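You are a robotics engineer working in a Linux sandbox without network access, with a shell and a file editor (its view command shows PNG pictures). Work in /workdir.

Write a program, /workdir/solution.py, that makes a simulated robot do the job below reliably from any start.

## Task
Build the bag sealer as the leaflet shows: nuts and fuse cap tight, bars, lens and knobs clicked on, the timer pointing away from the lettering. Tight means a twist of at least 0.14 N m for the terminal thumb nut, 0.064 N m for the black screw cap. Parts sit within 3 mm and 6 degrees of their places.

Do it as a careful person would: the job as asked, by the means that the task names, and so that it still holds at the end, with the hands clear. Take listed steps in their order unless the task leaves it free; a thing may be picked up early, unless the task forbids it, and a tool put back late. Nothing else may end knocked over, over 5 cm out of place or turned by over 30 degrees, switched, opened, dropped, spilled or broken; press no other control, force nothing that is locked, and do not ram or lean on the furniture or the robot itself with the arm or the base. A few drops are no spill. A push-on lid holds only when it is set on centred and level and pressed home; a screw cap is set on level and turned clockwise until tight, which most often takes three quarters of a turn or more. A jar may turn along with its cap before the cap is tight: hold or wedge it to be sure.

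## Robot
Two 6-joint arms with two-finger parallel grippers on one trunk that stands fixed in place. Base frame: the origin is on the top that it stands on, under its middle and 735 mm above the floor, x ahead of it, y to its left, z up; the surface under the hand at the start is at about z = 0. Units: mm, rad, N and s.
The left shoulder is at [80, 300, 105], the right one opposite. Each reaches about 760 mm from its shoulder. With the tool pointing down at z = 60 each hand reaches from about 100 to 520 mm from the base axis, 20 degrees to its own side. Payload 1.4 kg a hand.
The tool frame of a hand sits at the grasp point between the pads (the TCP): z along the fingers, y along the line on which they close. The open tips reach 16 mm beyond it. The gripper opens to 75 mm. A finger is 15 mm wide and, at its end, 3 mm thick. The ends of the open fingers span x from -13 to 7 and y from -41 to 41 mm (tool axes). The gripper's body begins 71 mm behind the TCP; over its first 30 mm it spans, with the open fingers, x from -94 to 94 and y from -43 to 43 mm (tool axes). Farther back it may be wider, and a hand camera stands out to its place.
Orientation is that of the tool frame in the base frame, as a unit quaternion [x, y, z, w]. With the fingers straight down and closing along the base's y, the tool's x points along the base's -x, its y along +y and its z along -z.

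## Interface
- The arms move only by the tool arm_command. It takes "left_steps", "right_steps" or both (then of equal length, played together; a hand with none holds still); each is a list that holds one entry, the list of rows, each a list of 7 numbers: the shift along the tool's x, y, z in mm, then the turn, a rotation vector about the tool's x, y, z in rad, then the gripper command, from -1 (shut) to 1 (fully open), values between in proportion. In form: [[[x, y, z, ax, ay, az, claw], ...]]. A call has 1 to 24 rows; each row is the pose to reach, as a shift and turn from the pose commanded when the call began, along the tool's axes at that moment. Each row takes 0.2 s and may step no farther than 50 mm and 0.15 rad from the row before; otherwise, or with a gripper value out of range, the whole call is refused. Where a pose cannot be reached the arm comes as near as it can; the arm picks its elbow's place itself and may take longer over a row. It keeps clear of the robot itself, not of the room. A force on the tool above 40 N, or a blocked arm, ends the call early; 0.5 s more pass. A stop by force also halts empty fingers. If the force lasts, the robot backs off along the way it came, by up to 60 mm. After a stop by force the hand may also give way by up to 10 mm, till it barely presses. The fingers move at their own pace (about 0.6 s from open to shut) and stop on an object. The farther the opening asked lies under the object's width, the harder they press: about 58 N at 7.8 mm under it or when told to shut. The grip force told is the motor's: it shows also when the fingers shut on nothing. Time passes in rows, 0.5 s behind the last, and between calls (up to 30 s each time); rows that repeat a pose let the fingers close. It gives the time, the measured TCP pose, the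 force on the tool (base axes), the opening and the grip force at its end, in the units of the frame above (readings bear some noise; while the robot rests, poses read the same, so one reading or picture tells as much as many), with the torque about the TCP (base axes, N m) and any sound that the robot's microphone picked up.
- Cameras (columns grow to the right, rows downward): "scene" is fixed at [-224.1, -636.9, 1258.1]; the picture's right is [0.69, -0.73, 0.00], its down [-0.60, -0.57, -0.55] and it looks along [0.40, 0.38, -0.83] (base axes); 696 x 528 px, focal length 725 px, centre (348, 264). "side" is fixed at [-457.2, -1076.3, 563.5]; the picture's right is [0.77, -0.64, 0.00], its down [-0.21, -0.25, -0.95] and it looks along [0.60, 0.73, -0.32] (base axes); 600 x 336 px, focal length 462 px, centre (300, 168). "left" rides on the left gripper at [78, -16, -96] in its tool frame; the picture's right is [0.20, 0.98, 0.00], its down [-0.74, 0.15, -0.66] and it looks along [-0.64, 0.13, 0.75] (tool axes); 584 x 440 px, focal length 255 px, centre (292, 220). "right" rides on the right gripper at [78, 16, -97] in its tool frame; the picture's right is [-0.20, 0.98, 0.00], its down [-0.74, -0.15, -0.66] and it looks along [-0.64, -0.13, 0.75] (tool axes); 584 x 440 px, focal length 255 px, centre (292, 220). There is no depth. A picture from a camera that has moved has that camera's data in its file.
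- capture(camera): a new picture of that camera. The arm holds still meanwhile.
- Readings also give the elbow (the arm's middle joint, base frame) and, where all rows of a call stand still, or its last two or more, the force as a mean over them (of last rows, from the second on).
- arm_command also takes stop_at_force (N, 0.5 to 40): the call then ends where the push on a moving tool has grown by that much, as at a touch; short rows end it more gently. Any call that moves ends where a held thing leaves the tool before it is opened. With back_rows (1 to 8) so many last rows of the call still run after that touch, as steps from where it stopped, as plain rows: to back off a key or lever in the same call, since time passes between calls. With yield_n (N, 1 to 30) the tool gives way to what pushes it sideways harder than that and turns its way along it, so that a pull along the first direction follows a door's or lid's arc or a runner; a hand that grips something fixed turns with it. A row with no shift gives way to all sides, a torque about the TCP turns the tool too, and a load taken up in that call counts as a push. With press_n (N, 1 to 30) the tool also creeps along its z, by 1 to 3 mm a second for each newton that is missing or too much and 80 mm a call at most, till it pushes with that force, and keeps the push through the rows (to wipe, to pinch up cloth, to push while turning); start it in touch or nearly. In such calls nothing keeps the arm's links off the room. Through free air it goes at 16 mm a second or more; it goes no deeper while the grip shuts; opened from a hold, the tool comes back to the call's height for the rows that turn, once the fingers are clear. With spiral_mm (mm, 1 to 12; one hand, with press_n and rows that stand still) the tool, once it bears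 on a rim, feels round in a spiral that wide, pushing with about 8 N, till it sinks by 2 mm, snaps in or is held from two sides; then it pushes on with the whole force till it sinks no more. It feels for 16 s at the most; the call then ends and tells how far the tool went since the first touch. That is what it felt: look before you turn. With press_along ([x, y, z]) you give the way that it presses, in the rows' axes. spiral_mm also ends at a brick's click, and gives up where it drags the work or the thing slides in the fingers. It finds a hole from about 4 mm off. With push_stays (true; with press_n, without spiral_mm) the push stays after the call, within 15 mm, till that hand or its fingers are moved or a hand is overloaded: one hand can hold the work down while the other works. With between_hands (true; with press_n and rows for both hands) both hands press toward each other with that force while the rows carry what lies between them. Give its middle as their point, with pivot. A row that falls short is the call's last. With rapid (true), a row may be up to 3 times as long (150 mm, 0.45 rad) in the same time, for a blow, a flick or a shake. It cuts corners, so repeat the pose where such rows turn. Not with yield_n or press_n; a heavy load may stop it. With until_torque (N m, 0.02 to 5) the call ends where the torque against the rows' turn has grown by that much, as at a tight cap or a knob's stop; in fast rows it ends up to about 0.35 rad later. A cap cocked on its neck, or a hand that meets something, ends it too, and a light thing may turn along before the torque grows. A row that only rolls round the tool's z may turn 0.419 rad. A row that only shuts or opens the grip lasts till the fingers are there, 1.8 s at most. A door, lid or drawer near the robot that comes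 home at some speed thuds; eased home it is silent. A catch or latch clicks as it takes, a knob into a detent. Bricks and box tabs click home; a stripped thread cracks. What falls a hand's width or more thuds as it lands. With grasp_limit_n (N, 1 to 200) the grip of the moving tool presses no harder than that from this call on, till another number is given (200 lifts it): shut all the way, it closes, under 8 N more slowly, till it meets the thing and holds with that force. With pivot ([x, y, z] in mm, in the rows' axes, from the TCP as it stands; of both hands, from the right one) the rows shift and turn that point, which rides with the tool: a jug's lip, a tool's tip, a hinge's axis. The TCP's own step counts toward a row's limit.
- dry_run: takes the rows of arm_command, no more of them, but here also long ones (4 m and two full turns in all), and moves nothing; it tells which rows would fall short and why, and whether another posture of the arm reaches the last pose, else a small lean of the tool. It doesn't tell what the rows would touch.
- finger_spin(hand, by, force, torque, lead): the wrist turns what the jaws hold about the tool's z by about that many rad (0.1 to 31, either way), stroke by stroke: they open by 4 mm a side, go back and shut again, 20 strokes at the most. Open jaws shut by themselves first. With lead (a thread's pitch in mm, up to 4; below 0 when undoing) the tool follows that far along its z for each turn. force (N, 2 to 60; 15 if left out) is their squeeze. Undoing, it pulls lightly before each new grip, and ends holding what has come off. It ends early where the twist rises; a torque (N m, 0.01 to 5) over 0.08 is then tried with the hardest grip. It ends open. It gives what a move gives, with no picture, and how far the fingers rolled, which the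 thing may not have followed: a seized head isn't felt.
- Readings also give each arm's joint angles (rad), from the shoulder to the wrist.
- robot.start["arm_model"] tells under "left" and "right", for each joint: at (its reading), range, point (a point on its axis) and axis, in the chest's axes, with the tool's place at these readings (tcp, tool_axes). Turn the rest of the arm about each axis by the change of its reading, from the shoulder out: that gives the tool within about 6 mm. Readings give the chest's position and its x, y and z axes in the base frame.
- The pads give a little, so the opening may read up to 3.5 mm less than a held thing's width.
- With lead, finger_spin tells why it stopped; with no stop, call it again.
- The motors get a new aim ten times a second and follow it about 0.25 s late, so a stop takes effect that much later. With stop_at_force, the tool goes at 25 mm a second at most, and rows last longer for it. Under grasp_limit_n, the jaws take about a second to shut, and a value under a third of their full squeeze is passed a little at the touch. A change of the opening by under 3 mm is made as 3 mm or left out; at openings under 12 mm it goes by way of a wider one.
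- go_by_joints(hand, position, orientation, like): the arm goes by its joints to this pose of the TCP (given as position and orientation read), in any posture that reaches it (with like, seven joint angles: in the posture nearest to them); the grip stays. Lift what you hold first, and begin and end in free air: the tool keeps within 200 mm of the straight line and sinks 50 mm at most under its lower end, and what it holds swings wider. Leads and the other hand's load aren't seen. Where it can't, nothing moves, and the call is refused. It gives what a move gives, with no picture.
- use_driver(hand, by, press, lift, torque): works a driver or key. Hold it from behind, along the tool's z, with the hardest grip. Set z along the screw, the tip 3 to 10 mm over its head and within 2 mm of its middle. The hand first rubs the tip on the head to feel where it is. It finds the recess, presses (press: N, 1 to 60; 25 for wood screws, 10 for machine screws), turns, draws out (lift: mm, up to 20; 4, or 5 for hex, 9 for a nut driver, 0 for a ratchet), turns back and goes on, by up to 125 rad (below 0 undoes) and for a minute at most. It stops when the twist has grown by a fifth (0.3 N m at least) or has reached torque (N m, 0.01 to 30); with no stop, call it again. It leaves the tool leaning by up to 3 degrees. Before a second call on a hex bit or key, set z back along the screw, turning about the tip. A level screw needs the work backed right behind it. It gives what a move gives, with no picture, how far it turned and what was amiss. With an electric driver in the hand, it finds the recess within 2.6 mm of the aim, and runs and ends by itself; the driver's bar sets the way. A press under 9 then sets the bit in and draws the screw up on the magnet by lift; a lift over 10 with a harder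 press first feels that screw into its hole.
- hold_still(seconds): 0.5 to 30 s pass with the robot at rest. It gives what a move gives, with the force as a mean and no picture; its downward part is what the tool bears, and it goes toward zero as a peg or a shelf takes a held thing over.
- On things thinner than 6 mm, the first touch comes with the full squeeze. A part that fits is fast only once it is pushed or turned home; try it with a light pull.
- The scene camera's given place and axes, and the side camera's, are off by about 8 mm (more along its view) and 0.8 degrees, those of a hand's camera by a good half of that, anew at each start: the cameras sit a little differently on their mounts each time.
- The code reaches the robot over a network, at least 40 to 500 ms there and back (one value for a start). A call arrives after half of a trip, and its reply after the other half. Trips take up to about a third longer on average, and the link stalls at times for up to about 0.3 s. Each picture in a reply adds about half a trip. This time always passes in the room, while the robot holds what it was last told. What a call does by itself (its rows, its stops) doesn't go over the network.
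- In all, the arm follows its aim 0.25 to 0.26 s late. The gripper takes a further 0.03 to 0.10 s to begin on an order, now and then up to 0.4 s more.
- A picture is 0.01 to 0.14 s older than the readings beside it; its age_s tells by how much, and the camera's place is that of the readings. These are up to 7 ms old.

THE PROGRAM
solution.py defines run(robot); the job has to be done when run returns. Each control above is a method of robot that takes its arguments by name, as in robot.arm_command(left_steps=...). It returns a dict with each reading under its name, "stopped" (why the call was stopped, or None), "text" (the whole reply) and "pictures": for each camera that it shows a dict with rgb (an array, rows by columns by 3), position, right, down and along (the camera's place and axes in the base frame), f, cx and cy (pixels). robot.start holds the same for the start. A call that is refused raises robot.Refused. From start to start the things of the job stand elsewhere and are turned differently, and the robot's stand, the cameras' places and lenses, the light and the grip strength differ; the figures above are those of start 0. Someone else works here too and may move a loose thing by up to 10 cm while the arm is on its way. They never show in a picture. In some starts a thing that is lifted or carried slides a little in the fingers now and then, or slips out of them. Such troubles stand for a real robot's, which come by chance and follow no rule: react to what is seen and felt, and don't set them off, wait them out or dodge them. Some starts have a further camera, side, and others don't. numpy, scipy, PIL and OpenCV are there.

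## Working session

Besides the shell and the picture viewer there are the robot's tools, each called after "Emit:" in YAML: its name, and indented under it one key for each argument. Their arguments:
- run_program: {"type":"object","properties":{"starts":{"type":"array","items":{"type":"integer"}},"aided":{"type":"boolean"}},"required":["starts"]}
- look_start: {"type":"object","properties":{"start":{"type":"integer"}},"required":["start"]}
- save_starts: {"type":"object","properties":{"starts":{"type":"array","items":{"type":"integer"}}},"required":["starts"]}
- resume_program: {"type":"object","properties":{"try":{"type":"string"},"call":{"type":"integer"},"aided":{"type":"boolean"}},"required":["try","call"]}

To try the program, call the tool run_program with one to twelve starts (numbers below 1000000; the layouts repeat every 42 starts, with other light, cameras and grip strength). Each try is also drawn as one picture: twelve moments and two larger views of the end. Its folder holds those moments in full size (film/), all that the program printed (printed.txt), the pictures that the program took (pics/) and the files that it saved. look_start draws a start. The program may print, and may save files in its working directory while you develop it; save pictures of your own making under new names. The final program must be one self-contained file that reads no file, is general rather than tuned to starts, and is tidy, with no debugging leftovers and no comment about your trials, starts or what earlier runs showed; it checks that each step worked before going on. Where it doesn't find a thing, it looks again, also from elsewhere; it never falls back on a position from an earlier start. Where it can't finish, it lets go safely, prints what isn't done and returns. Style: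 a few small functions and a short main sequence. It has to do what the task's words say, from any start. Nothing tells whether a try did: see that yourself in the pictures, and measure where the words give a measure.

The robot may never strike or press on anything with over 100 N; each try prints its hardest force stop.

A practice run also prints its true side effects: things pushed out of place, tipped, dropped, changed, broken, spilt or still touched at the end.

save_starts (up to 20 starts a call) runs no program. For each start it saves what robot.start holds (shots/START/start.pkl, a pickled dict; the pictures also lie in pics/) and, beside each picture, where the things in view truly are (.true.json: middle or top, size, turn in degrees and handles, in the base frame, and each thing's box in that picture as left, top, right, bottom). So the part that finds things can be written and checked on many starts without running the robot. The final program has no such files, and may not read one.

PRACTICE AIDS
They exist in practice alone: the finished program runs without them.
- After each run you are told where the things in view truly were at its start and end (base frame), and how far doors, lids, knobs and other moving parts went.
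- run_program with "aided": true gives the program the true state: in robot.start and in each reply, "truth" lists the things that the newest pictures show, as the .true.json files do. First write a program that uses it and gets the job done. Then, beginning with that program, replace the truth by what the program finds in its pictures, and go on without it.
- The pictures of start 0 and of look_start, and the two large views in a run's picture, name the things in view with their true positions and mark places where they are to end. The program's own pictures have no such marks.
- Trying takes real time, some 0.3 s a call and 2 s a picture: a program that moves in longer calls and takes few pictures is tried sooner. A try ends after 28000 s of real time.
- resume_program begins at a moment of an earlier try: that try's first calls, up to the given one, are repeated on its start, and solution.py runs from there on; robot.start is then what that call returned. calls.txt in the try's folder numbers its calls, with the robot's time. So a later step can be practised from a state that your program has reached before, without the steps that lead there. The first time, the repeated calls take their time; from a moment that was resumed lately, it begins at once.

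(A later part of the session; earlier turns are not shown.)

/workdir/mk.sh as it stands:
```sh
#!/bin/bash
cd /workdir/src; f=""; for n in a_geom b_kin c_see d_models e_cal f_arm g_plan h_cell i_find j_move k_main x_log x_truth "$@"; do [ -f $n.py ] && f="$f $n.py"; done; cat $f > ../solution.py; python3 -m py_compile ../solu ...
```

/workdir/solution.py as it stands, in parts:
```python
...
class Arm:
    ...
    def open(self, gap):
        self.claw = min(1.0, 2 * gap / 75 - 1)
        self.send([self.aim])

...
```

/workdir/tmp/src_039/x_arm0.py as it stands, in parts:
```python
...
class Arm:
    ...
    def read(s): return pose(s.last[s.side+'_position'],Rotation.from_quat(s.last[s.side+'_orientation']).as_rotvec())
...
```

View /workdir/tmp/m.png

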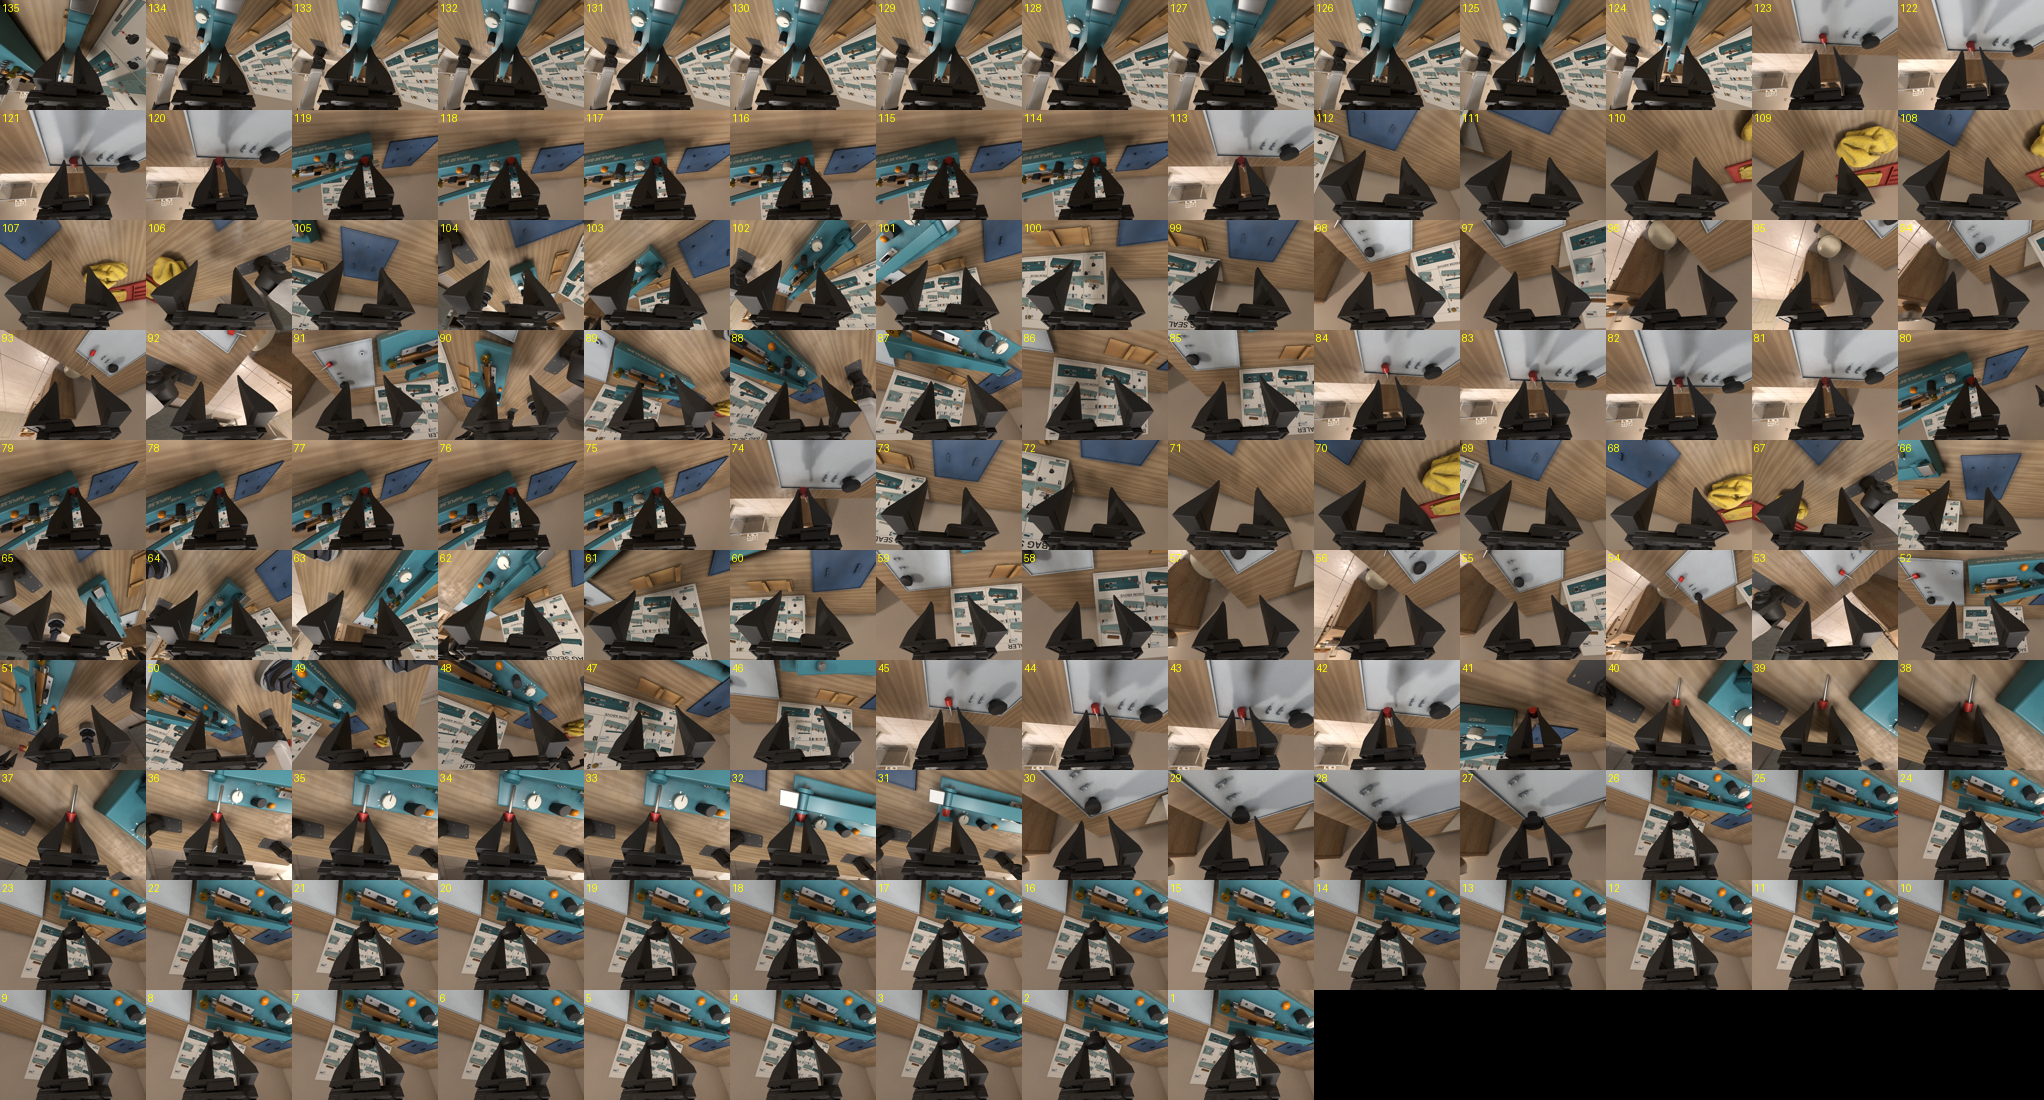

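```bash
cd /workdir && ./mk.sh && python3 -c "import ast;ast.parse(open('solution.py').read())"
```

```text
(no output)
```

Emit:
run_program:
  starts: [181,182,192,194,195,196,198,199,200,201,202,203]
  aided: false

```text
start 181: the program ran to its end; ended at 2348 s after 1177 calls; force stops 0; side effects: none; picture: runs/040_start181/film.png
truly, at the start (base frame, mm): sealer body middle [246.0, 19.0, 53.0], turned -100.0 degrees; white insulator bar middle [343.0, 335.0, 14.0], turned -90.0 degrees; heating strip middle [397.0, 335.0, 17.0], turned -90.0 degrees; brown non-stick cover middle [449.0, 335.0, 16.0], turned -90.0 degrees; return spring middle [121.0, 222.0, 21.0], turned 55.0 degrees; sealer arm middle [413.0, 20.0, 31.0], turned -99.0 degrees; red hinge pin middle [275.0, -407.0, 15.0], turned -179.0 degrees; fuse middle [286.0, -248.0, 22.0], turned -96.0 degrees; terminal thumb nut middle [315.0, 449.0, 9.0], turned 38.0 degrees; terminal thumb nut middle [290.0, 335.0, 13.0], turned -90.0 degrees; clamp bar middle [402.0, -291.0, 21.0], turned -96.0 degrees; clamp bar middle [450.0, -296.0, 21.0], turned -96.0 degrees; black push knob middle [457.0, -385.0, 23.0], turned -99.0 degrees; black screw cap middle [389.0, -404.0, 18.0], turned -86.0 degrees; orange lamp lens middle [358.0, -345.0, 14.0], turned 151.0 degrees; white timer knob middle [329.0, -270.0, 15.0], turned 53.0 degrees
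truly, at the end (base frame, mm): sealer body middle [246.0, 19.0, 53.0], turned -100.0 degrees; white insulator bar middle [247.0, -50.0, 70.0], turned 80.0 degrees; heating strip middle [246.0, -49.0, 80.0], turned 80.0 degrees; brown non-stick cover middle [247.0, -50.0, 72.0], turned 80.0 degrees; return spring middle [266.0, 64.0, 83.0], turned 119.0 degrees; sealer arm middle [262.0, 44.0, 118.0], turned -100.0 degrees; red hinge pin middle [278.0, 167.0, 92.0], turned -100.0 degrees; terminal thumb nut middle [232.0, -131.0, 89.0], turned -167.0 degrees; terminal thumb nut middle [260.0, 31.0, 89.0], turned 125.0 degrees; clamp bar middle [227.0, -46.0, 79.0], turned -100.0 degrees; clamp bar middle [265.0, -53.0, 79.0], turned -100.0 degrees; black push knob middle [239.0, -84.0, 162.0], turned -19.0 degrees; black screw cap middle [217.0, 65.0, 83.0], turned -52.0 degrees; orange lamp lens middle [205.0, 14.0, 70.0], turned -143.0 degrees; white timer knob middle [231.0, 122.0, 73.0], turned -97.0 degrees; sealer parts tray middle [365.0, 335.0, 9.0], turned -90.0 degrees
The sealer is built.

start 182: the program ran to its end; ended at 2496 s after 1537 calls; force stops 0; side effects: none; picture: runs/040_start182/film.png
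truly, at the start (base frame, mm): sealer body middle [271.0, 64.0, 53.0], turned -81.0 degrees; white insulator bar middle [343.0, 385.0, 14.0], turned -90.0 degrees; heating strip middle [397.0, 385.0, 17.0], turned -90.0 degrees; brown non-stick cover middle [449.0, 385.0, 16.0], turned -90.0 degrees; return spring middle [149.0, 305.0, 21.0], turned 154.0 degrees; sealer arm middle [462.0, 68.0, 31.0], turned -81.0 degrees; red hinge pin middle [282.0, -369.0, 9.0], turned 88.0 degrees; fuse middle [285.0, -190.0, 22.0], turned -90.0 degrees; terminal thumb nut middle [275.0, 416.0, 13.0], turned -67.0 degrees; terminal thumb nut middle [338.0, 499.0, 9.0], turned 20.0 degrees; clamp bar middle [405.0, -220.0, 21.0], turned -90.0 degrees; clamp bar middle [453.0, -220.0, 21.0], turned -90.0 degrees; black push knob middle [440.0, -315.0, 23.0], turned -90.0 degrees; black screw cap middle [292.0, -294.0, 18.0], turned 175.0 degrees; orange lamp lens middle [347.0, -179.0, 14.0], turned 48.0 degrees; white timer knob middle [358.0, -260.0, 15.0], turned 125.0 degrees
truly, at the end (base frame, mm): sealer body middle [271.0, 64.0, 53.0], turned -82.0 degrees; white insulator bar middle [293.0, -1.0, 70.0], turned 98.0 degrees; heating strip middle [292.0, -1.0, 80.0], turned 98.0 degrees; brown non-stick cover middle [294.0, -1.0, 72.0], turned 98.0 degrees; return spring middle [276.0, 113.0, 83.0], turned 176.0 degrees; sealer arm middle [279.0, 93.0, 118.0], turned -81.0 degrees; red hinge pin middle [254.0, 214.0, 92.0], turned -81.0 degrees; terminal thumb nut middle [281.0, 80.0, 89.0], turned -151.0 degrees; clamp bar middle [274.0, -4.0, 79.0], turned -81.0 degrees; clamp bar middle [311.0, 2.0, 79.0], turned -81.0 degrees; black push knob middle [299.0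, -36.0, 163.0], turned -39.0 degrees; black screw cap middle [228.0, 98.0, 83.0], turned 162.0 degrees; orange lamp lens middle [233.0, 47.0, 70.0], turned 84.0 degrees; white timer knob middle [224.0, 156.0, 73.0], turned -81.0 degrees; sealer parts tray middle [365.0, 384.0, 9.0], turned -90.0 degrees; sealer fittings tray middle [366.0, -253.0, 9.0], turned -90.0 degrees
Looking round anew, as the fingers did not get round the nut.
The sealer is built.

start 192: the program ran to its end; ended at 2551 s after 1412 calls; force stops 0; side effects: none; picture: runs/040_start192/film.png
truly, at the start (base frame, mm): sealer body middle [251.0, -43.0, 53.0], turned -87.0 degrees; white insulator bar middle [331.0, 315.0, 14.0], turned -91.0 degrees; heating strip middle [385.0, 314.0, 17.0], turned -91.0 degrees; brown non-stick cover middle [437.0, 314.0, 16.0], turned -91.0 degrees; return spring middle [328.0, 164.0, 21.0], turned -151.0 degrees; sealer arm middle [418.0, 10.0, 31.0], turned -76.0 degrees; red hinge pin middle [393.0, -226.0, 9.0], turned -86.0 degrees; fuse middle [285.0, -290.0, 22.0], turned -90.0 degrees; terminal thumb nut middle [494.0, 307.0, 7.0], turned 87.0 degrees; terminal thumb nut middle [270.0, 338.0, 13.0], turned -125.0 degrees; clamp bar middle [388.0, -319.0, 13.0], turned -90.0 degrees; clamp bar middle [453.0, -320.0, 21.0], turned -90.0 degrees; black push knob middle [230.0, -370.0, 17.0], turned 77.0 degrees; black screw cap middle [298.0, -354.0, 18.0], turned 87.0 degrees; orange lamp lens middle [463.0, -402.0, 14.0], turned -147.0 degrees; white timer knob middle [381.0, -440.0, 15.0], turned -178.0 degrees
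truly, at the end (base frame, mm): sealer body middle [251.0, -43.0, 53.0], turned -87.0 degrees; white insulator bar middle [267.0, -110.0, 70.0], turned 93.0 degrees; heating strip middle [266.0, -110.0, 80.0], turned 93.0 degrees; brown non-stick cover middle [268.0, -111.0, 72.0], turned 93.0 degrees; return spring middle [260.0, 5.0, 83.0], turned -179.0 degrees; sealer arm middle [262.0, -15.0, 118.0], turned -87.0 degrees; red hinge pin middle [249.0, 108.0, 92.0], turned 91.0 degrees; terminal thumb nut middle [271.0, -192.0, 89.0], turned -26.0 degrees; terminal thumb nut middle [263.0, -28.0, 89.0], turned 53.0 degrees; clamp bar middle [286.0, -109.0, 79.0], turned -87.0 degrees; clamp bar middle [248.0, -111.0, 79.0], turned -87.0 degrees; black push knob middle [267.0, -146.0, 163.0], turned -145.0 degrees; black screw cap middle [212.0, -5.0, 83.0], turned 8.0 degrees; orange lamp lens middle [212.0, -57.0, 70.0], turned -71.0 degrees; white timer knob middle [213.0, 53.0, 73.0], turned -86.0 degrees; sealer fittings tray middle [365.0, -355.0, 9.0], turned -90.0 degrees
Looking round anew, as the cover does not go in.
The sealer is built.

start 194: the program ran to its end; ended at 2171 s after 1235 calls; force stops 0; side effects: none; picture: runs/040_start194/film.png
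truly, at the start (base frame, mm): sealer body middle [260.0, -28.0, 53.0], turned -98.0 degrees; white insulator bar middle [343.0, 285.0, 14.0], turned -90.0 degrees; heating strip middle [397.0, 285.0, 17.0], turned -90.0 degrees; brown non-stick cover middle [456.0, 310.0, 16.0], turned -101.0 degrees; return spring middle [261.0, 232.0, 27.0], turned -116.0 degrees; sealer arm middle [448.0, -13.0, 31.0], turned -100.0 degrees; red hinge pin middle [254.0, -419.0, 14.0], turned -73.0 degrees; fuse middle [287.0, -313.0, 22.0], turned -90.0 degrees; terminal thumb nut middle [236.0, 369.0, 9.0], turned -73.0 degrees; terminal thumb nut middle [290.0, 285.0, 13.0], turned -90.0 degrees; clamp bar middle [407.0, -344.0, 21.0], turned -90.0 degrees; clamp bar middle [455.0, -344.0, 21.0], turned -90.0 degrees; black push knob middle [441.0, -439.0, 23.0], turned -90.0 degrees; black screw cap middle [311.0, -367.0, 18.0], turned -120.0 degrees; orange lamp lens middle [362.0, -376.0, 14.0], turned -50.0 degrees; white timer knob middle [344.0, -305.0, 15.0], turned -87.0 degrees
truly, at the end (base frame, mm): sealer body middle [260.0, -28.0, 53.0], turned -98.0 degrees; white insulator bar middle [262.0, -97.0, 70.0], turned -98.0 degrees; heating strip middle [262.0, -96.0, 80.0], turned -98.0 degrees; brown non-stick cover middle [263.0, -96.0, 72.0], turned 82.0 degrees; return spring middle [279.0, 17.0, 83.0], turned 176.0 degrees; sealer arm middle [275.0, -3.0, 118.0], turned -99.0 degrees; red hinge pin middle [287.0, 120.0, 92.0], turned -98.0 degrees; terminal thumb nut middle [274.0, -16.0, 89.0], turned -60.0 degrees; terminal thumb nut middle [250.0, -178.0, 89.0], turned -123.0 degrees; clamp bar middle [280.0, -100.0, 79.0], turned 81.0 degrees;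 clamp bar middle [243.0, -95.0, 79.0], turned 82.0 degrees; black push knob middle [255.0, -132.0, 162.0], turned -21.0 degrees; black screw cap middle [229.0, 17.0, 83.0], turned -161.0 degrees; orange lamp lens middle [219.0, -34.0, 70.0], turned 21.0 degrees; white timer knob middle [242.0, 73.0, 73.0], turned -101.0 degrees; sealer fittings tray middle [367.0, -379.0, 9.0], turned -90.0 degrees
The sealer is built.

start 195: the program ran to its end; ended at 4238 s after 2239 calls; force stops 0; side effects: none; picture: runs/040_start195/film.png
truly, at the start (base frame, mm): sealer body middle [261.0, 120.0, 53.0], turned 92.0 degrees; white insulator bar middle [375.0, 454.0, 14.0], turned -80.0 degrees; heating strip middle [428.0, 463.0, 17.0], turned -80.0 degrees; brown non-stick cover middle [479.0, 472.0, 16.0], turned -80.0 degrees; return spring middle [165.0, 337.0, 21.0], turned -137.0 degrees; sealer arm middle [434.0, 107.0, 31.0], turned -90.0 degrees; red hinge pin middle [262.0, -317.0, 9.0], turned -88.0 degrees; fuse middle [271.0, -116.0, 22.0], turned -94.0 degrees; terminal thumb nut middle [312.0, 504.0, 13.0], turned -80.0 degrees; terminal thumb nut middle [236.0, 481.0, 7.0], turned -55.0 degrees; clamp bar middle [389.0, -155.0, 21.0], turned -94.0 degrees; clamp bar middle [436.0, -159.0, 21.0], turned -94.0 degrees; black push knob middle [388.0, -263.0, 23.0], turned -41.0 degrees; black screw cap middle [192.0, -162.0, 12.0], turned 162.0 degrees; orange lamp lens middle [318.0, -271.0, 14.0], turned -134.0 degrees; white timer knob middle [340.0, -129.0, 15.0], turned 85.0 degrees
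truly, at the end (base frame, mm): sealer body middle [260.0, 120.0, 53.0], turned 92.0 degrees; white insulator bar middle [246.0, 188.0, 70.0], turned 92.0 degrees; heating strip middle [246.0, 188.0, 80.0], turned 91.0 degrees; brown non-stick cover middle [246.0, 188.0, 72.0], turned 91.0 degrees; return spring middle [250.0, 72.0, 83.0], turned 1.0 degrees; sealer arm middle [248.0, 48.0, 111.0], turned 93.0 degrees; red hinge pin middle [290.0, -181.0, 15.0], turned 31.0 degrees; terminal thumb nut middle [249.0, 106.0, 89.0], turned 149.0 degrees; terminal thumb nut middle [244.0, 270.0, 89.0], turned -157.0 degrees; clamp bar middle [265.0, 188.0, 79.0], turned -89.0 degrees; clamp bar middle [228.0, 187.0, 79.0], turned -89.0 degrees; black push knob middle [388.0, -263.0, 23.0], turned -41.0 degrees; black screw cap middle [298.0, 81.0, 83.0], turned -161.0 degrees; orange lamp lens middle [300.0, 133.0, 70.0], turned -153.0 degrees; white timer knob middle [296.0, 23.0, 73.0], turned 90.0 degrees; sealer parts tray middle [396.0, 458.0, 9.0], turned -81.0 degrees
Looking round anew, as the fingers did not get round the strip.
Looking round anew, as the cover is not where it was.
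Looking round anew, as the timer is not to be seen.
Looking round anew, as the pin does not go in.
Looking round anew, as the lever is not to be seen.
Looking round anew, as the lever does not come over its place.
Stopped, as DEV CAP. Not done: lever, pin, knob

start 196: the program ran to its end; ended at 1988 s after 1186 calls; force stops 0; side effects: none; picture: runs/040_start196/film.png
truly, at the start (base frame, mm): sealer body middle [259.0, -40.0, 53.0], turned -105.0 degrees; white insulator bar middle [358.0, 297.0, 14.0], turned -84.0 degrees; heating strip middle [412.0, 303.0, 17.0], turned -84.0 degrees; brown non-stick cover middle [463.0, 308.0, 16.0], turned -84.0 degrees; return spring middle [211.0, 261.0, 21.0], turned -163.0 degrees; sealer arm middle [420.0, -2.0, 31.0], turned -95.0 degrees; red hinge pin middle [361.0, -415.0, 15.0], turned -90.0 degrees; fuse middle [285.0, -290.0, 22.0], turned -90.0 degrees; terminal thumb nut middle [456.0, 223.0, 13.0], turned 50.0 degrees; terminal thumb nut middle [263.0, 378.0, 13.0], turned -10.0 degrees; clamp bar middle [405.0, -320.0, 21.0], turned -90.0 degrees; clamp bar middle [453.0, -320.0, 21.0], turned -90.0 degrees; black push knob middle [351.0, -475.0, 17.0], turned 48.0 degrees; black screw cap middle [306.0, -368.0, 18.0], turned -10.0 degrees; orange lamp lens middle [421.0, -395.0, 14.0], turned -94.0 degrees; white timer knob middle [359.0, -324.0, 15.0], turned -179.0 degrees
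truly, at the end (base frame, mm): sealer body middle [259.0, -40.0, 53.0], turned -106.0 degrees; white insulator bar middle [253.0, -108.0, 70.0], turned -105.0 degrees; heating strip middle [252.0, -109.0, 80.0], turned -106.0 degrees; brown non-stick cover middle [253.0, -109.0, 72.0], turned -106.0 degrees; return spring middle [283.0, 3.0, 83.0], turned 92.0 degrees; sealer arm middle [277.0, -17.0, 118.0], turned -106.0 degrees; red hinge pin middle [304.0, 104.0, 92.0], turned -105.0 degrees; fuse middle [234.0, 9.0, 78.0], turned -31.0 degrees; terminal thumb nut middle [230.0, -188.0, 89.0], turned -12.0 degrees; terminal thumb nut middle [274.0, -30.0, 89.0], turned 168.0 degrees; clamp bar middle [234.0, -104.0, 79.0], turned -106.0 degrees; clamp bar middle [270.0, -114.0, 79.0], turned -106.0 degrees; black push knob middle [240.0, -142.0, 163.0], turned 168.0 degrees; black screw cap middle [234.0, 9.0, 83.0], turned 151.0 degrees; orange lamp lens middle [217.0, -41.0, 70.0], turned -18.0 degrees; white timer knob middle [253.0, 63.0, 73.0], turned -107.0 degrees
The sealer is built.

start 198: the program ran to its end; ended at 2560 s after 1452 calls; force stops 0; side effects: none; picture: runs/040_start198/film.png
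truly, at the start (base frame, mm): sealer body middle [228.0, -40.0, 53.0], turned -82.0 degrees; white insulator bar middle [317.0, 327.0, 14.0], turned -80.0 degrees; heating strip middle [370.0, 336.0, 17.0], turned -80.0 degrees; brown non-stick cover middle [422.0, 345.0, 16.0], turned -80.0 degrees; return spring middle [245.0, 270.0, 27.0], turned 80.0 degrees; sealer arm middle [392.0, -47.0, 31.0], turned -88.0 degrees; red hinge pin middle [301.0, -407.0, 15.0], turned -88.0 degrees; fuse middle [221.0, -284.0, 22.0], turned -88.0 degrees; terminal thumb nut middle [247.0, 324.0, 13.0], turned 0.0 degrees; terminal thumb nut middle [392.0, 172.0, 7.0], turned 132.0 degrees; clamp bar middle [309.0, -357.0, 13.0], turned 22.0 degrees; clamp bar middle [390.0, -309.0, 21.0], turned -88.0 degrees; black push knob middle [307.0, -465.0, 17.0], turned -60.0 degrees; black screw cap middle [261.0, -297.0, 18.0], turned -157.0 degrees; orange lamp lens middle [337.0, -263.0, 14.0], turned -134.0 degrees; white timer knob middle [381.0, -414.0, 15.0], turned -72.0 degrees
truly, at the end (base frame, mm): sealer body middle [229.0, -40.0, 53.0], turned -82.0 degrees; white insulator bar middle [250.0, -105.0, 70.0], turned -82.0 degrees; heating strip middle [250.0, -104.0, 80.0], turned -82.0 degrees; brown non-stick cover middle [250.0, -105.0, 72.0], turned -82.0 degrees; return spring middle [233.0, 9.0, 83.0], turned 13.0 degrees; sealer arm middle [234.0, -12.0, 118.0], turned -83.0 degrees; red hinge pin middle [212.0, 110.0, 92.0], turned -81.0 degrees; fuse middle [186.0, -6.0, 78.0], turned 113.0 degrees; terminal thumb nut middle [262.0, -186.0, 89.0], turned -33.0 degrees; terminal thumb nut middle [238.0, -24.0, 89.0], turned 40.0 degrees; clamp bar middle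 [232.0, -108.0, 79.0], turned -82.0 degrees; clamp bar middle [269.0, -103.0, 79.0], turned 98.0 degrees; black push knob middle [250.0, -141.0, 162.0], turned 8.0 degrees; black screw cap middle [186.0, -5.0, 83.0], turned -57.0 degrees; orange lamp lens middle [191.0, -57.0, 70.0], turned -107.0 degrees; white timer knob middle [182.0, 52.0, 73.0], turned -81.0 degrees
Looking round anew, as the cap is not where it was.
Looking round anew, as the knob is not where it was.
The sealer is built.

start 199: the program did not end by itself; ended at 1404 s after 712 calls; force stops 0; side effects: none; picture: runs/040_start199/film.png
truly, at the start (base frame, mm): sealer body middle [260.0, 123.0, 53.0], turned -104.0 degrees; white insulator bar middle [343.0, 435.0, 14.0], turned -90.0 degrees; heating strip middle [397.0, 435.0, 17.0], turned -90.0 degrees; brown non-stick cover middle [456.0, 472.0, 16.0], turned -85.0 degrees; return spring middle [182.0, 382.0, 21.0], turned 151.0 degrees; sealer arm middle [433.0, 105.0, 31.0], turned -93.0 degrees; red hinge pin middle [270.0, -290.0, 15.0], turned 171.0 degrees; terminal thumb nut middle [257.0, 549.0, 9.0], turned -19.0 degrees; terminal thumb nut middle [266.0, 458.0, 13.0], turned 28.0 degrees; clamp bar middle [393.0, -178.0, 21.0], turned -90.0 degrees; clamp bar middle [441.0, -178.0, 21.0], turned -90.0 degrees; black push knob middle [443.0, -302.0, 23.0], turned 149.0 degrees; black screw cap middle [288.0, -180.0, 17.0], turned -87.0 degrees; white timer knob middle [333.0, -229.0, 15.0], turned 44.0 degrees; sealer fittings tray middle [353.0, -212.0, 9.0], turned -90.0 degrees; sealer parts tray middle [365.0, 435.0, 9.0], turned -90.0 degrees
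truly, at the end (base frame, mm): sealer body middle [260.0, 123.0, 53.0], turned -105.0 degrees; white insulator bar middle [254.0, 54.0, 70.0], turned 75.0 degrees; heating strip middle [254.0, 53.0, 80.0], turned 75.0 degrees; brown non-stick cover middle [254.0, 53.0, 72.0], turned 75.0 degrees; return spring middle [282.0, 166.0, 83.0], turned 46.0 degrees; sealer arm middle [433.0, 105.0, 31.0], turned -93.0 degrees; red hinge pin middle [270.0, -290.0, 15.0], turned 171.0 degrees; fuse middle [234.0, 170.0, 78.0], turned -105.0 degrees; terminal thumb nut middle [275.0, 133.0, 89.0], turned 158.0 degrees; terminal thumb nut middle [234.0, -26.0, 89.0], turned -83.0 degrees; clamp bar middle [236.0, 59.0, 79.0], turned -104.0 degrees; clamp bar middle [272.0, 49.0, 79.0], turned -104.0 degrees; black push knob middle [443.0, -302.0, 23.0], turned 149.0 degrees; black screw cap middle [288.0, -181.0, 18.0], turned -87.0 degrees; orange lamp lens middle [302.0, -135.0, 14.0], turned -120.0 degrees; white timer knob middle [333.0, -229.0, 15.0], turned 44.0 degrees

start 200: the program ran to its end; ended at 2125 s after 1097 calls; force stops 0; side effects: none; picture: runs/040_start200/film.png
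truly, at the start (base frame, mm): sealer body middle [287.0, 67.0, 53.0], turned -104.0 degrees; white insulator bar middle [352.0, 396.0, 14.0], turned -89.0 degrees; heating strip middle [406.0, 398.0, 17.0], turned -89.0 degrees; brown non-stick cover middle [458.0, 399.0, 16.0], turned -89.0 degrees; return spring middle [289.0, 348.0, 27.0], turned 58.0 degrees; sealer arm middle [443.0, 78.0, 31.0], turned -94.0 degrees; red hinge pin middle [352.0, -359.0, 13.0], turned -48.0 degrees; fuse middle [285.0, -190.0, 22.0], turned -90.0 degrees; terminal thumb nut middle [232.0, 464.0, 10.0], turned -89.0 degrees; terminal thumb nut middle [308.0, 421.0, 13.0], turned 170.0 degrees; clamp bar middle [405.0, -220.0, 21.0], turned -90.0 degrees; clamp bar middle [453.0, -220.0, 21.0], turned -90.0 degrees; black push knob middle [436.0, -344.0, 23.0], turned 134.0 degrees; black screw cap middle [297.0, -289.0, 18.0], turned 146.0 degrees; orange lamp lens middle [297.0, -325.0, 14.0], turned -12.0 degrees; white timer knob middle [327.0, -185.0, 15.0], turned 96.0 degrees
truly, at the end (base frame, mm): sealer body middle [287.0, 67.0, 53.0], turned -104.0 degrees; white insulator bar middle [282.0, -2.0, 70.0], turned 76.0 degrees; heating strip middle [282.0, -1.0, 80.0], turned 76.0 degrees; brown non-stick cover middle [282.0, -2.0, 72.0], turned 76.0 degrees; return spring middle [310.0, 110.0, 83.0], turned 15.0 degrees; sealer arm middle [305.0, 90.0, 118.0], turned -104.0 degrees; red hinge pin middle [329.0, 211.0, 92.0], turned -102.0 degrees; terminal thumb nut middle [262.0, -82.0, 89.0], turned 69.0 degrees; terminal thumb nut middle [302.0, 77.0, 89.0], turned 43.0 degrees; clamp bar middle [300.0, -7.0, 79.0], turned -104.0 degrees; clamp bar middle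 [264.0, 2.0, 79.0], turned -104.0 degrees; black push knob middle [272.0, -36.0, 163.0], turned -122.0 degrees; black screw cap middle [261.0, 115.0, 83.0], turned 13.0 degrees; orange lamp lens middle [245.0, 65.0, 70.0], turned 108.0 degrees; white timer knob middle [279.0, 170.0, 73.0], turned -104.0 degrees; sealer parts tray middle [374.0, 397.0, 9.0], turned -89.0 degrees
The sealer is built.

start 201: the program ran to its end; ended at 2760 s after 1495 calls; force stops 0; side effects: none; picture: runs/040_start201/film.png
truly, at the start (base frame, mm): sealer body middle [289.0, 49.0, 53.0], turned -86.0 degrees; white insulator bar middle [367.0, 398.0, 14.0], turned -90.0 degrees; heating strip middle [421.0, 398.0, 17.0], turned -90.0 degrees; brown non-stick cover middle [473.0, 399.0, 16.0], turned -90.0 degrees; return spring middle [193.0, 380.0, 21.0], turned 73.0 degrees; sealer arm middle [443.0, 47.0, 31.0], turned -74.0 degrees; red hinge pin middle [454.0, -372.0, 15.0], turned -172.0 degrees; terminal thumb nut middle [314.0, 458.0, 13.0], turned -90.0 degrees; terminal thumb nut middle [314.0, 398.0, 13.0], turned -90.0 degrees; clamp bar middle [413.0, -231.0, 21.0], turned -93.0 degrees; clamp bar middle [461.0, -233.0, 21.0], turned -93.0 degrees; black push knob middle [336.0, -246.0, 23.0], turned 76.0 degrees; black screw cap middle [176.0, -65.0, 12.0], turned 90.0 degrees; orange lamp lens middle [282.0, -336.0, 14.0], turned -169.0 degrees; white timer knob middle [348.0, -181.0, 15.0], turned 33.0 degrees; sealer fittings tray middle [371.0, -264.0, 9.0], turned -93.0 degrees
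truly, at the end (base frame, mm): sealer body middle [289.0, 49.0, 53.0], turned -86.0 degrees; white insulator bar middle [306.0, -18.0, 70.0], turned 94.0 degrees; heating strip middle [305.0, -17.0, 80.0], turned 94.0 degrees; brown non-stick cover middle [306.0, -17.0, 72.0], turned 94.0 degrees; return spring middle [297.0, 97.0, 83.0], turned -60.0 degrees; sealer arm middle [298.0, 77.0, 118.0], turned -86.0 degrees; red hinge pin middle [283.0, 199.0, 92.0], turned -85.0 degrees; terminal thumb nut middle [312.0, -100.0, 89.0], turned -178.0 degrees; terminal thumb nut middle [300.0, 64.0, 89.0], turned 165.0 degrees; clamp bar middle [287.0, -19.0, 79.0], turned -85.0 degrees; clamp bar middle [324.0, -17.0, 79.0], turned -85.0 degrees; black push knob middle [307.0, -54.0, 162.0], turned 89.0 degrees; black screw cap middle [249.0, 86.0, 83.0], turned 172.0 degrees; orange lamp lens middle [250.0, 34.0, 70.0], turned -72.0 degrees; white timer knob middle [248.0, 144.0, 73.0], turned -86.0 degrees; sealer parts tray middle [389.0, 398.0, 9.0], turned -90.0 degrees
Looking round anew, as the knob is not where it was.
The sealer is built.

start 202: the program ran to its end; ended at 3030 s after 1762 calls; force stops 0; side effects: none; picture: runs/040_start202/film.png
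truly, at the start (base frame, mm): sealer body middle [264.0, 64.0, 53.0], turned -66.0 degrees; white insulator bar middle [355.0, 401.0, 14.0], turned -93.0 degrees; heating strip middle [409.0, 398.0, 17.0], turned -93.0 degrees; brown non-stick cover middle [461.0, 395.0, 16.0], turned -93.0 degrees; return spring middle [268.0, 370.0, 27.0], turned 161.0 degrees; sealer arm middle [458.0, 79.0, 31.0], turned -89.0 degrees; red hinge pin middle [240.0, -326.0, 15.0], turned 107.0 degrees; terminal thumb nut middle [237.0, 440.0, 7.0], turned -43.0 degrees; terminal thumb nut middle [447.0, 282.0, 9.0], turned 11.0 degrees; clamp bar middle [401.0, -284.0, 13.0], turned -86.0 degrees; clamp bar middle [453.0, -220.0, 21.0], turned -90.0 degrees; black push knob middle [465.0, -319.0, 23.0], turned 107.0 degrees; black screw cap middle [359.0, -194.0, 18.0], turned -42.0 degrees; orange lamp lens middle [304.0, -306.0, 14.0], turned 113.0 degrees; white timer knob middle [348.0, -259.0, 15.0], turned 50.0 degrees; sealer fittings tray middle [365.0, -255.0, 9.0], turned -90.0 degrees
truly, at the end (base frame, mm): sealer body middle [263.0, 64.0, 53.0], turned -66.0 degrees; white insulator bar middle [302.0, 7.0, 70.0], turned 114.0 degrees; heating strip middle [302.0, 7.0, 80.0], turned 114.0 degrees; brown non-stick cover middle [302.0, 7.0, 72.0], turned 114.0 degrees; return spring middle [255.0, 112.0, 83.0], turned 81.0 degrees; sealer arm middle [264.0, 94.0, 118.0], turned -65.0 degrees; red hinge pin middle [207.0, 203.0, 92.0], turned -67.0 degrees; terminal thumb nut middle [336.0, -68.0, 89.0], turned -104.0 degrees; terminal thumb nut middle [269.0, 81.0, 89.0], turned -47.0 degrees; clamp bar middle [319.0, 14.0, 79.0], turned -66.0 degrees; clamp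 bar middle [285.0, -1.0, 79.0], turned -66.0 degrees; black push knob middle [318.0, -25.0, 162.0], turned 162.0 degrees; black screw cap middle [213.0, 85.0, 83.0], turned -172.0 degrees; orange lamp lens middle [232.0, 36.0, 70.0], turned 163.0 degrees; white timer knob middle [193.0, 140.0, 73.0], turned -66.0 degrees; sealer parts tray middle [377.0, 400.0, 9.0], turned -93.0 degrees
Looking round anew, as the cover does not go in.
Looking round anew, as the fingers did not get round the pin.
Looking round anew, as the fingers did not get round the pin.
The sealer is built.

start 203: the program ran to its end; ended at 2894 s after 1607 calls; force stops 0; side effects: none; picture: runs/040_start203/film.png
truly, at the start (base frame, mm): sealer body middle [260.0, 78.0, 53.0], turned -98.0 degrees; white insulator bar middle [343.0, 385.0, 14.0], turned -90.0 degrees; heating strip middle [397.0, 385.0, 17.0], turned -90.0 degrees; brown non-stick cover middle [449.0, 385.0, 16.0], turned -90.0 degrees; return spring middle [147.0, 283.0, 21.0], turned 136.0 degrees; sealer arm middle [421.0, 26.0, 31.0], turned -92.0 degrees; red hinge pin middle [261.0, -277.0, 14.0], turned -124.0 degrees; fuse middle [297.0, -213.0, 22.0], turned -90.0 degrees; terminal thumb nut middle [306.0, 408.0, 13.0], turned -48.0 degrees; terminal thumb nut middle [236.0, 391.0, 9.0], turned 60.0 degrees; clamp bar middle [417.0, -243.0, 21.0], turned -90.0 degrees; clamp bar middle [465.0, -243.0, 21.0], turned -90.0 degrees; black push knob middle [452.0, -338.0, 23.0], turned -90.0 degrees; black screw cap middle [378.0, -250.0, 18.0], turned -3.0 degrees; orange lamp lens middle [297.0, -323.0, 14.0], turned -90.0 degrees; white timer knob middle [359.0, -195.0, 15.0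], turned -112.0 degrees
truly, at the end (base frame, mm): sealer body middle [260.0, 78.0, 53.0], turned -98.0 degrees; white insulator bar middle [263.0, 10.0, 70.0], turned 82.0 degrees; heating strip middle [262.0, 8.0, 80.0], turned 82.0 degrees; brown non-stick cover middle [263.0, 9.0, 72.0], turned 82.0 degrees; return spring middle [278.0, 124.0, 83.0], turned 172.0 degrees; sealer arm middle [276.0, 104.0, 118.0], turned -97.0 degrees; red hinge pin middle [285.0, 227.0, 92.0], turned -96.0 degrees; terminal thumb nut middle [273.0, 91.0, 89.0], turned -176.0 degrees; terminal thumb nut middle [252.0, -72.0, 89.0], turned -169.0 degrees; clamp bar middle [281.0, 7.0, 79.0], turned -98.0 degrees; clamp bar middle [244.0, 12.0, 79.0], turned -97.0 degrees; black push knob middle [260.0, -26.0, 163.0], turned -74.0 degrees; black screw cap middle [228.0, 123.0, 83.0], turned -160.0 degrees; orange lamp lens middle [218.0, 72.0, 70.0], turned -67.0 degrees; white timer knob middle [240.0, 180.0, 73.0], turned -99.0 degrees; sealer parts tray middle [365.0, 385.0, 9.0], turned -90.0 degrees
Looking round anew, as the lever does not come over its place.
Looking round anew, as the knob is not where it was.
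The sealer is built.
```

```bash
cd /workdir && ls -la --time-style=full-iso runs/040_start199 | head -20; ls -lat --time-style=full-iso runs/040_start199 | head; tail -30 runs/040_start199/log.txt | cut -c1-220; tail -5 runs/040_start199/calls.txt; cat runs/040_start199/printed.txt; for d in runs/040_start*; do echo $d $(tail -1 $d/log.txt) $(stat -c %y $d/film.png); done
```

```text
total 9212
drwxr-xr-x   4 agent agent    4096 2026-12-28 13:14:57.432000107 +0000 .
drwxr-xr-x 174 agent agent    4096 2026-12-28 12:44:31.580082104 +0000 ..
-rw-r--r--   1 agent agent   16617 1970-01-01 00:00:00.000000000 +0000 calls.txt
-rw-r--r--   1 agent agent   15645 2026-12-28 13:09:31.756014733 +0000 creep.txt
drwxr-xr-x   2 agent agent    4096 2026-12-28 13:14:55.668000186 +0000 film
-rw-r--r--   1 agent agent 1415703 1970-01-01 00:00:00.000000000 +0000 film.png
-rw-r--r--   1 agent agent   24443 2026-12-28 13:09:32.856014683 +0000 log.txt
-rw-r--r--   1 agent agent   38545 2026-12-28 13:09:24.744015048 +0000 nudge.txt
drwxr-xr-x   2 agent agent   12288 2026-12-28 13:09:32.152459083 +0000 pics
-rw-r--r--   1 agent agent       0 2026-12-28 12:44:08.798953119 +0000 printed.txt
-rw-r--r--   1 agent agent   49486 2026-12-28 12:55:33.283165064 +0000 s001_p_insulator.pkl
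-rw-r--r--   1 agent agent   47688 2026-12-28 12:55:35.204515195 +0000 s002_p_insulator.pkl
-rw-r--r--   1 agent agent   46560 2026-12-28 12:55:37.462471199 +0000 s003_p_insulator.pkl
-rw-r--r--   1 agent agent   48638 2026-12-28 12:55:42.049086656 +0000 s004_m_insulator.pkl
-rw-r--r--   1 agent agent   57045 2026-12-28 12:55:54.690453759 +0000 s005_m_insulator.pkl
-rw-r--r--   1 agent agent   58139 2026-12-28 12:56:00.652532506 +0000 s006_m_insulator.pkl
-rw-r--r--   1 agent agent   58626 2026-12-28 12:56:15.426269290 +0000 s007_m_insulator.pkl
-rw-r--r--   1 agent agent   58698 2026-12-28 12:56:20.779736658 +0000 s008_m_insulator.pkl
-rw-r--r--   1 agent agent   59275 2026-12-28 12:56:24.478614749 +0000 s009_r_insulator.pkl
total 9212
drwxr-xr-x   4 agent agent    4096 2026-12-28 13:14:57.432000107 +0000 .
drwxr-xr-x   2 agent agent    4096 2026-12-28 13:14:55.668000186 +0000 film
-rw-r--r--   1 agent agent   24443 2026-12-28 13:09:32.856014683 +0000 log.txt
-rw-r--r--   1 agent agent   63584 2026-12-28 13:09:32.854345778 +0000 s090_r_fuse.pkl
drwxr-xr-x   2 agent agent   12288 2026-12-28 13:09:32.152459083 +0000 pics
-rw-r--r--   1 agent agent   15645 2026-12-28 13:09:31.756014733 +0000 creep.txt
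-rw-r--r--   1 agent agent   61258 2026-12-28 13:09:30.224082611 +0000 s089_m_fuse.pkl
-rw-r--r--   1 agent agent   63914 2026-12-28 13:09:25.794811549 +0000 s088_m_fuse.pkl
-rw-r--r--   1 agent agent   38545 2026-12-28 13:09:24.744015048 +0000 nudge.txt
    see h40 [50.4] [-3.2  1.9 -0.1 -0.1  0.1  0. ] miss [14.   0.7 37.5  0.2  0.2  0.3]
    settled 5 1.1 [-0.1]
    see h14 [50.7 57. ] [-2.5  2.3 -1.1 -0.1 -0.1  0. ] miss [ 3.6 -0.7 14.7  0.4 -0.   0.1]
    settled 3 0.7 [1.1]
    see h0 [54.7 57.  51. ] [-2.1  1.9 -2.4 -0.1 -0.3 -0. ] miss [-0.8 -0.8  0.4  0.5 -0.2 -0.3]
  gap 5.5 width 6 16.2
    measure 0.47 [-0.1 -0.   0.2  0.3 -2.3 -0.1]
    locate 0.59 0.59 [-0.9 -0.7  0.5 -0.1  0.3 -0.2]
    measure 0.55 [-0.1 -0.   0.   1.1 -1.5 -0.2]
    locate 0.62 [-0.2  0.9 -0.4  0.   0.2 -0.1]
    measure 0.55 [-0.1 -0.1  0.3  0.5 -1.5 -0.1]
  miss [1.1 0.6 0.8] tilt 0.5 t 1383.8
    settled 2 0.3 [0.3]
    locate 0.61 [ 0.  -1.1  0.3 -0.1 -0.1  0. ]
    measure 0.54 [-0.1 -0.1  0.1  0.5 -1.  -0.1]
  miss [0.3 1.  0.4] tilt 0.6 t 1388.3
    settled 2 0.3 [0.4]
    locate 0.61 [ 0.3  0.4 -0.1  0.   0.1  0.1]
    measure 0.52 [-0.1 -0.1  0.1  0.6 -1.2 -0.1]
  miss [-0.  -0.2  0.4] tilt 0.7 t 1392.7
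  lined [ 0.4  0.3 23.9] tilt 1.5  F [-0.4  0.5  0.3] gap 5.5
  entered [-0.7  0.9 15.5] tilt 1.3  F [-1.8 -0.3 -1. ] gap 5.5
  slid [-0.9 -0.7  9.2] tilt 0.3  F [-0.1 -0.6 -0.4] gap 5.5
  slid [-0.5 -0.8  3.2] tilt 0.4  F [ 0.3 -0.   0.9] gap 5.5
    locate 0.63 [-0.4  0.1  0.2  0.1  0.1 -0. ]
    measure 0.30 [ 0.2  0.  -0.   0.  -0.2 -0. ]
  looked [-0.9 -0.5  3.2] tilt 1.4  F [ 0.3 -0.   0.9] gap 5.5
    locate 0.62 [ 0.3 -0.7 -0.1 -0.1 -0.  -0. ]
  inspect 0.59 0.53 [-0.3 -0.4 -0.1  0.  -0.2  0.1] [-3.9 -0.8  2.8  0.4  0.7  0.3]
== timer t 1403.5 cpu 175
708 1399.0 s arm_command
709 1399.4 s capture
710 1401.0 s arm_command
711 1403.5 s arm_command
712 1403.8 s capture
runs/040_start181 end t 2348.1 cpu 278.777379976 1970-01-01 00:00:00.000000000 +0000
runs/040_start182 end t 2495.5 cpu 415.402632257 1970-01-01 00:00:00.000000000 +0000
runs/040_start192 end t 2551.1 cpu 311.151521444 1970-01-01 00:00:00.000000000 +0000
runs/040_start194 end t 2171.0 cpu 381.818575241 1970-01-01 00:00:00.000000000 +0000
runs/040_start195 end t 4237.8 cpu 783.154208424 1970-01-01 00:00:00.000000000 +0000
runs/040_start196 end t 1987.7 cpu 278.440909947 1970-01-01 00:00:00.000000000 +0000
runs/040_start198 end t 2560.2 cpu 459.772222225 1970-01-01 00:00:00.000000000 +0000
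runs/040_start199 == timer t 1403.5 cpu 175 1970-01-01 00:00:00.000000000 +0000
runs/040_start200 end t 2124.8 cpu 468.189187458 1970-01-01 00:00:00.000000000 +0000
runs/040_start201 end t 2759.9 cpu 290.955193771 1970-01-01 00:00:00.000000000 +0000
runs/040_start202 end t 3029.5 cpu 462.936281056 1970-01-01 00:00:00.000000000 +0000
runs/040_start203 end t 2894.4 cpu 354.752848994 1970-01-01 00:00:00.000000000 +0000
```

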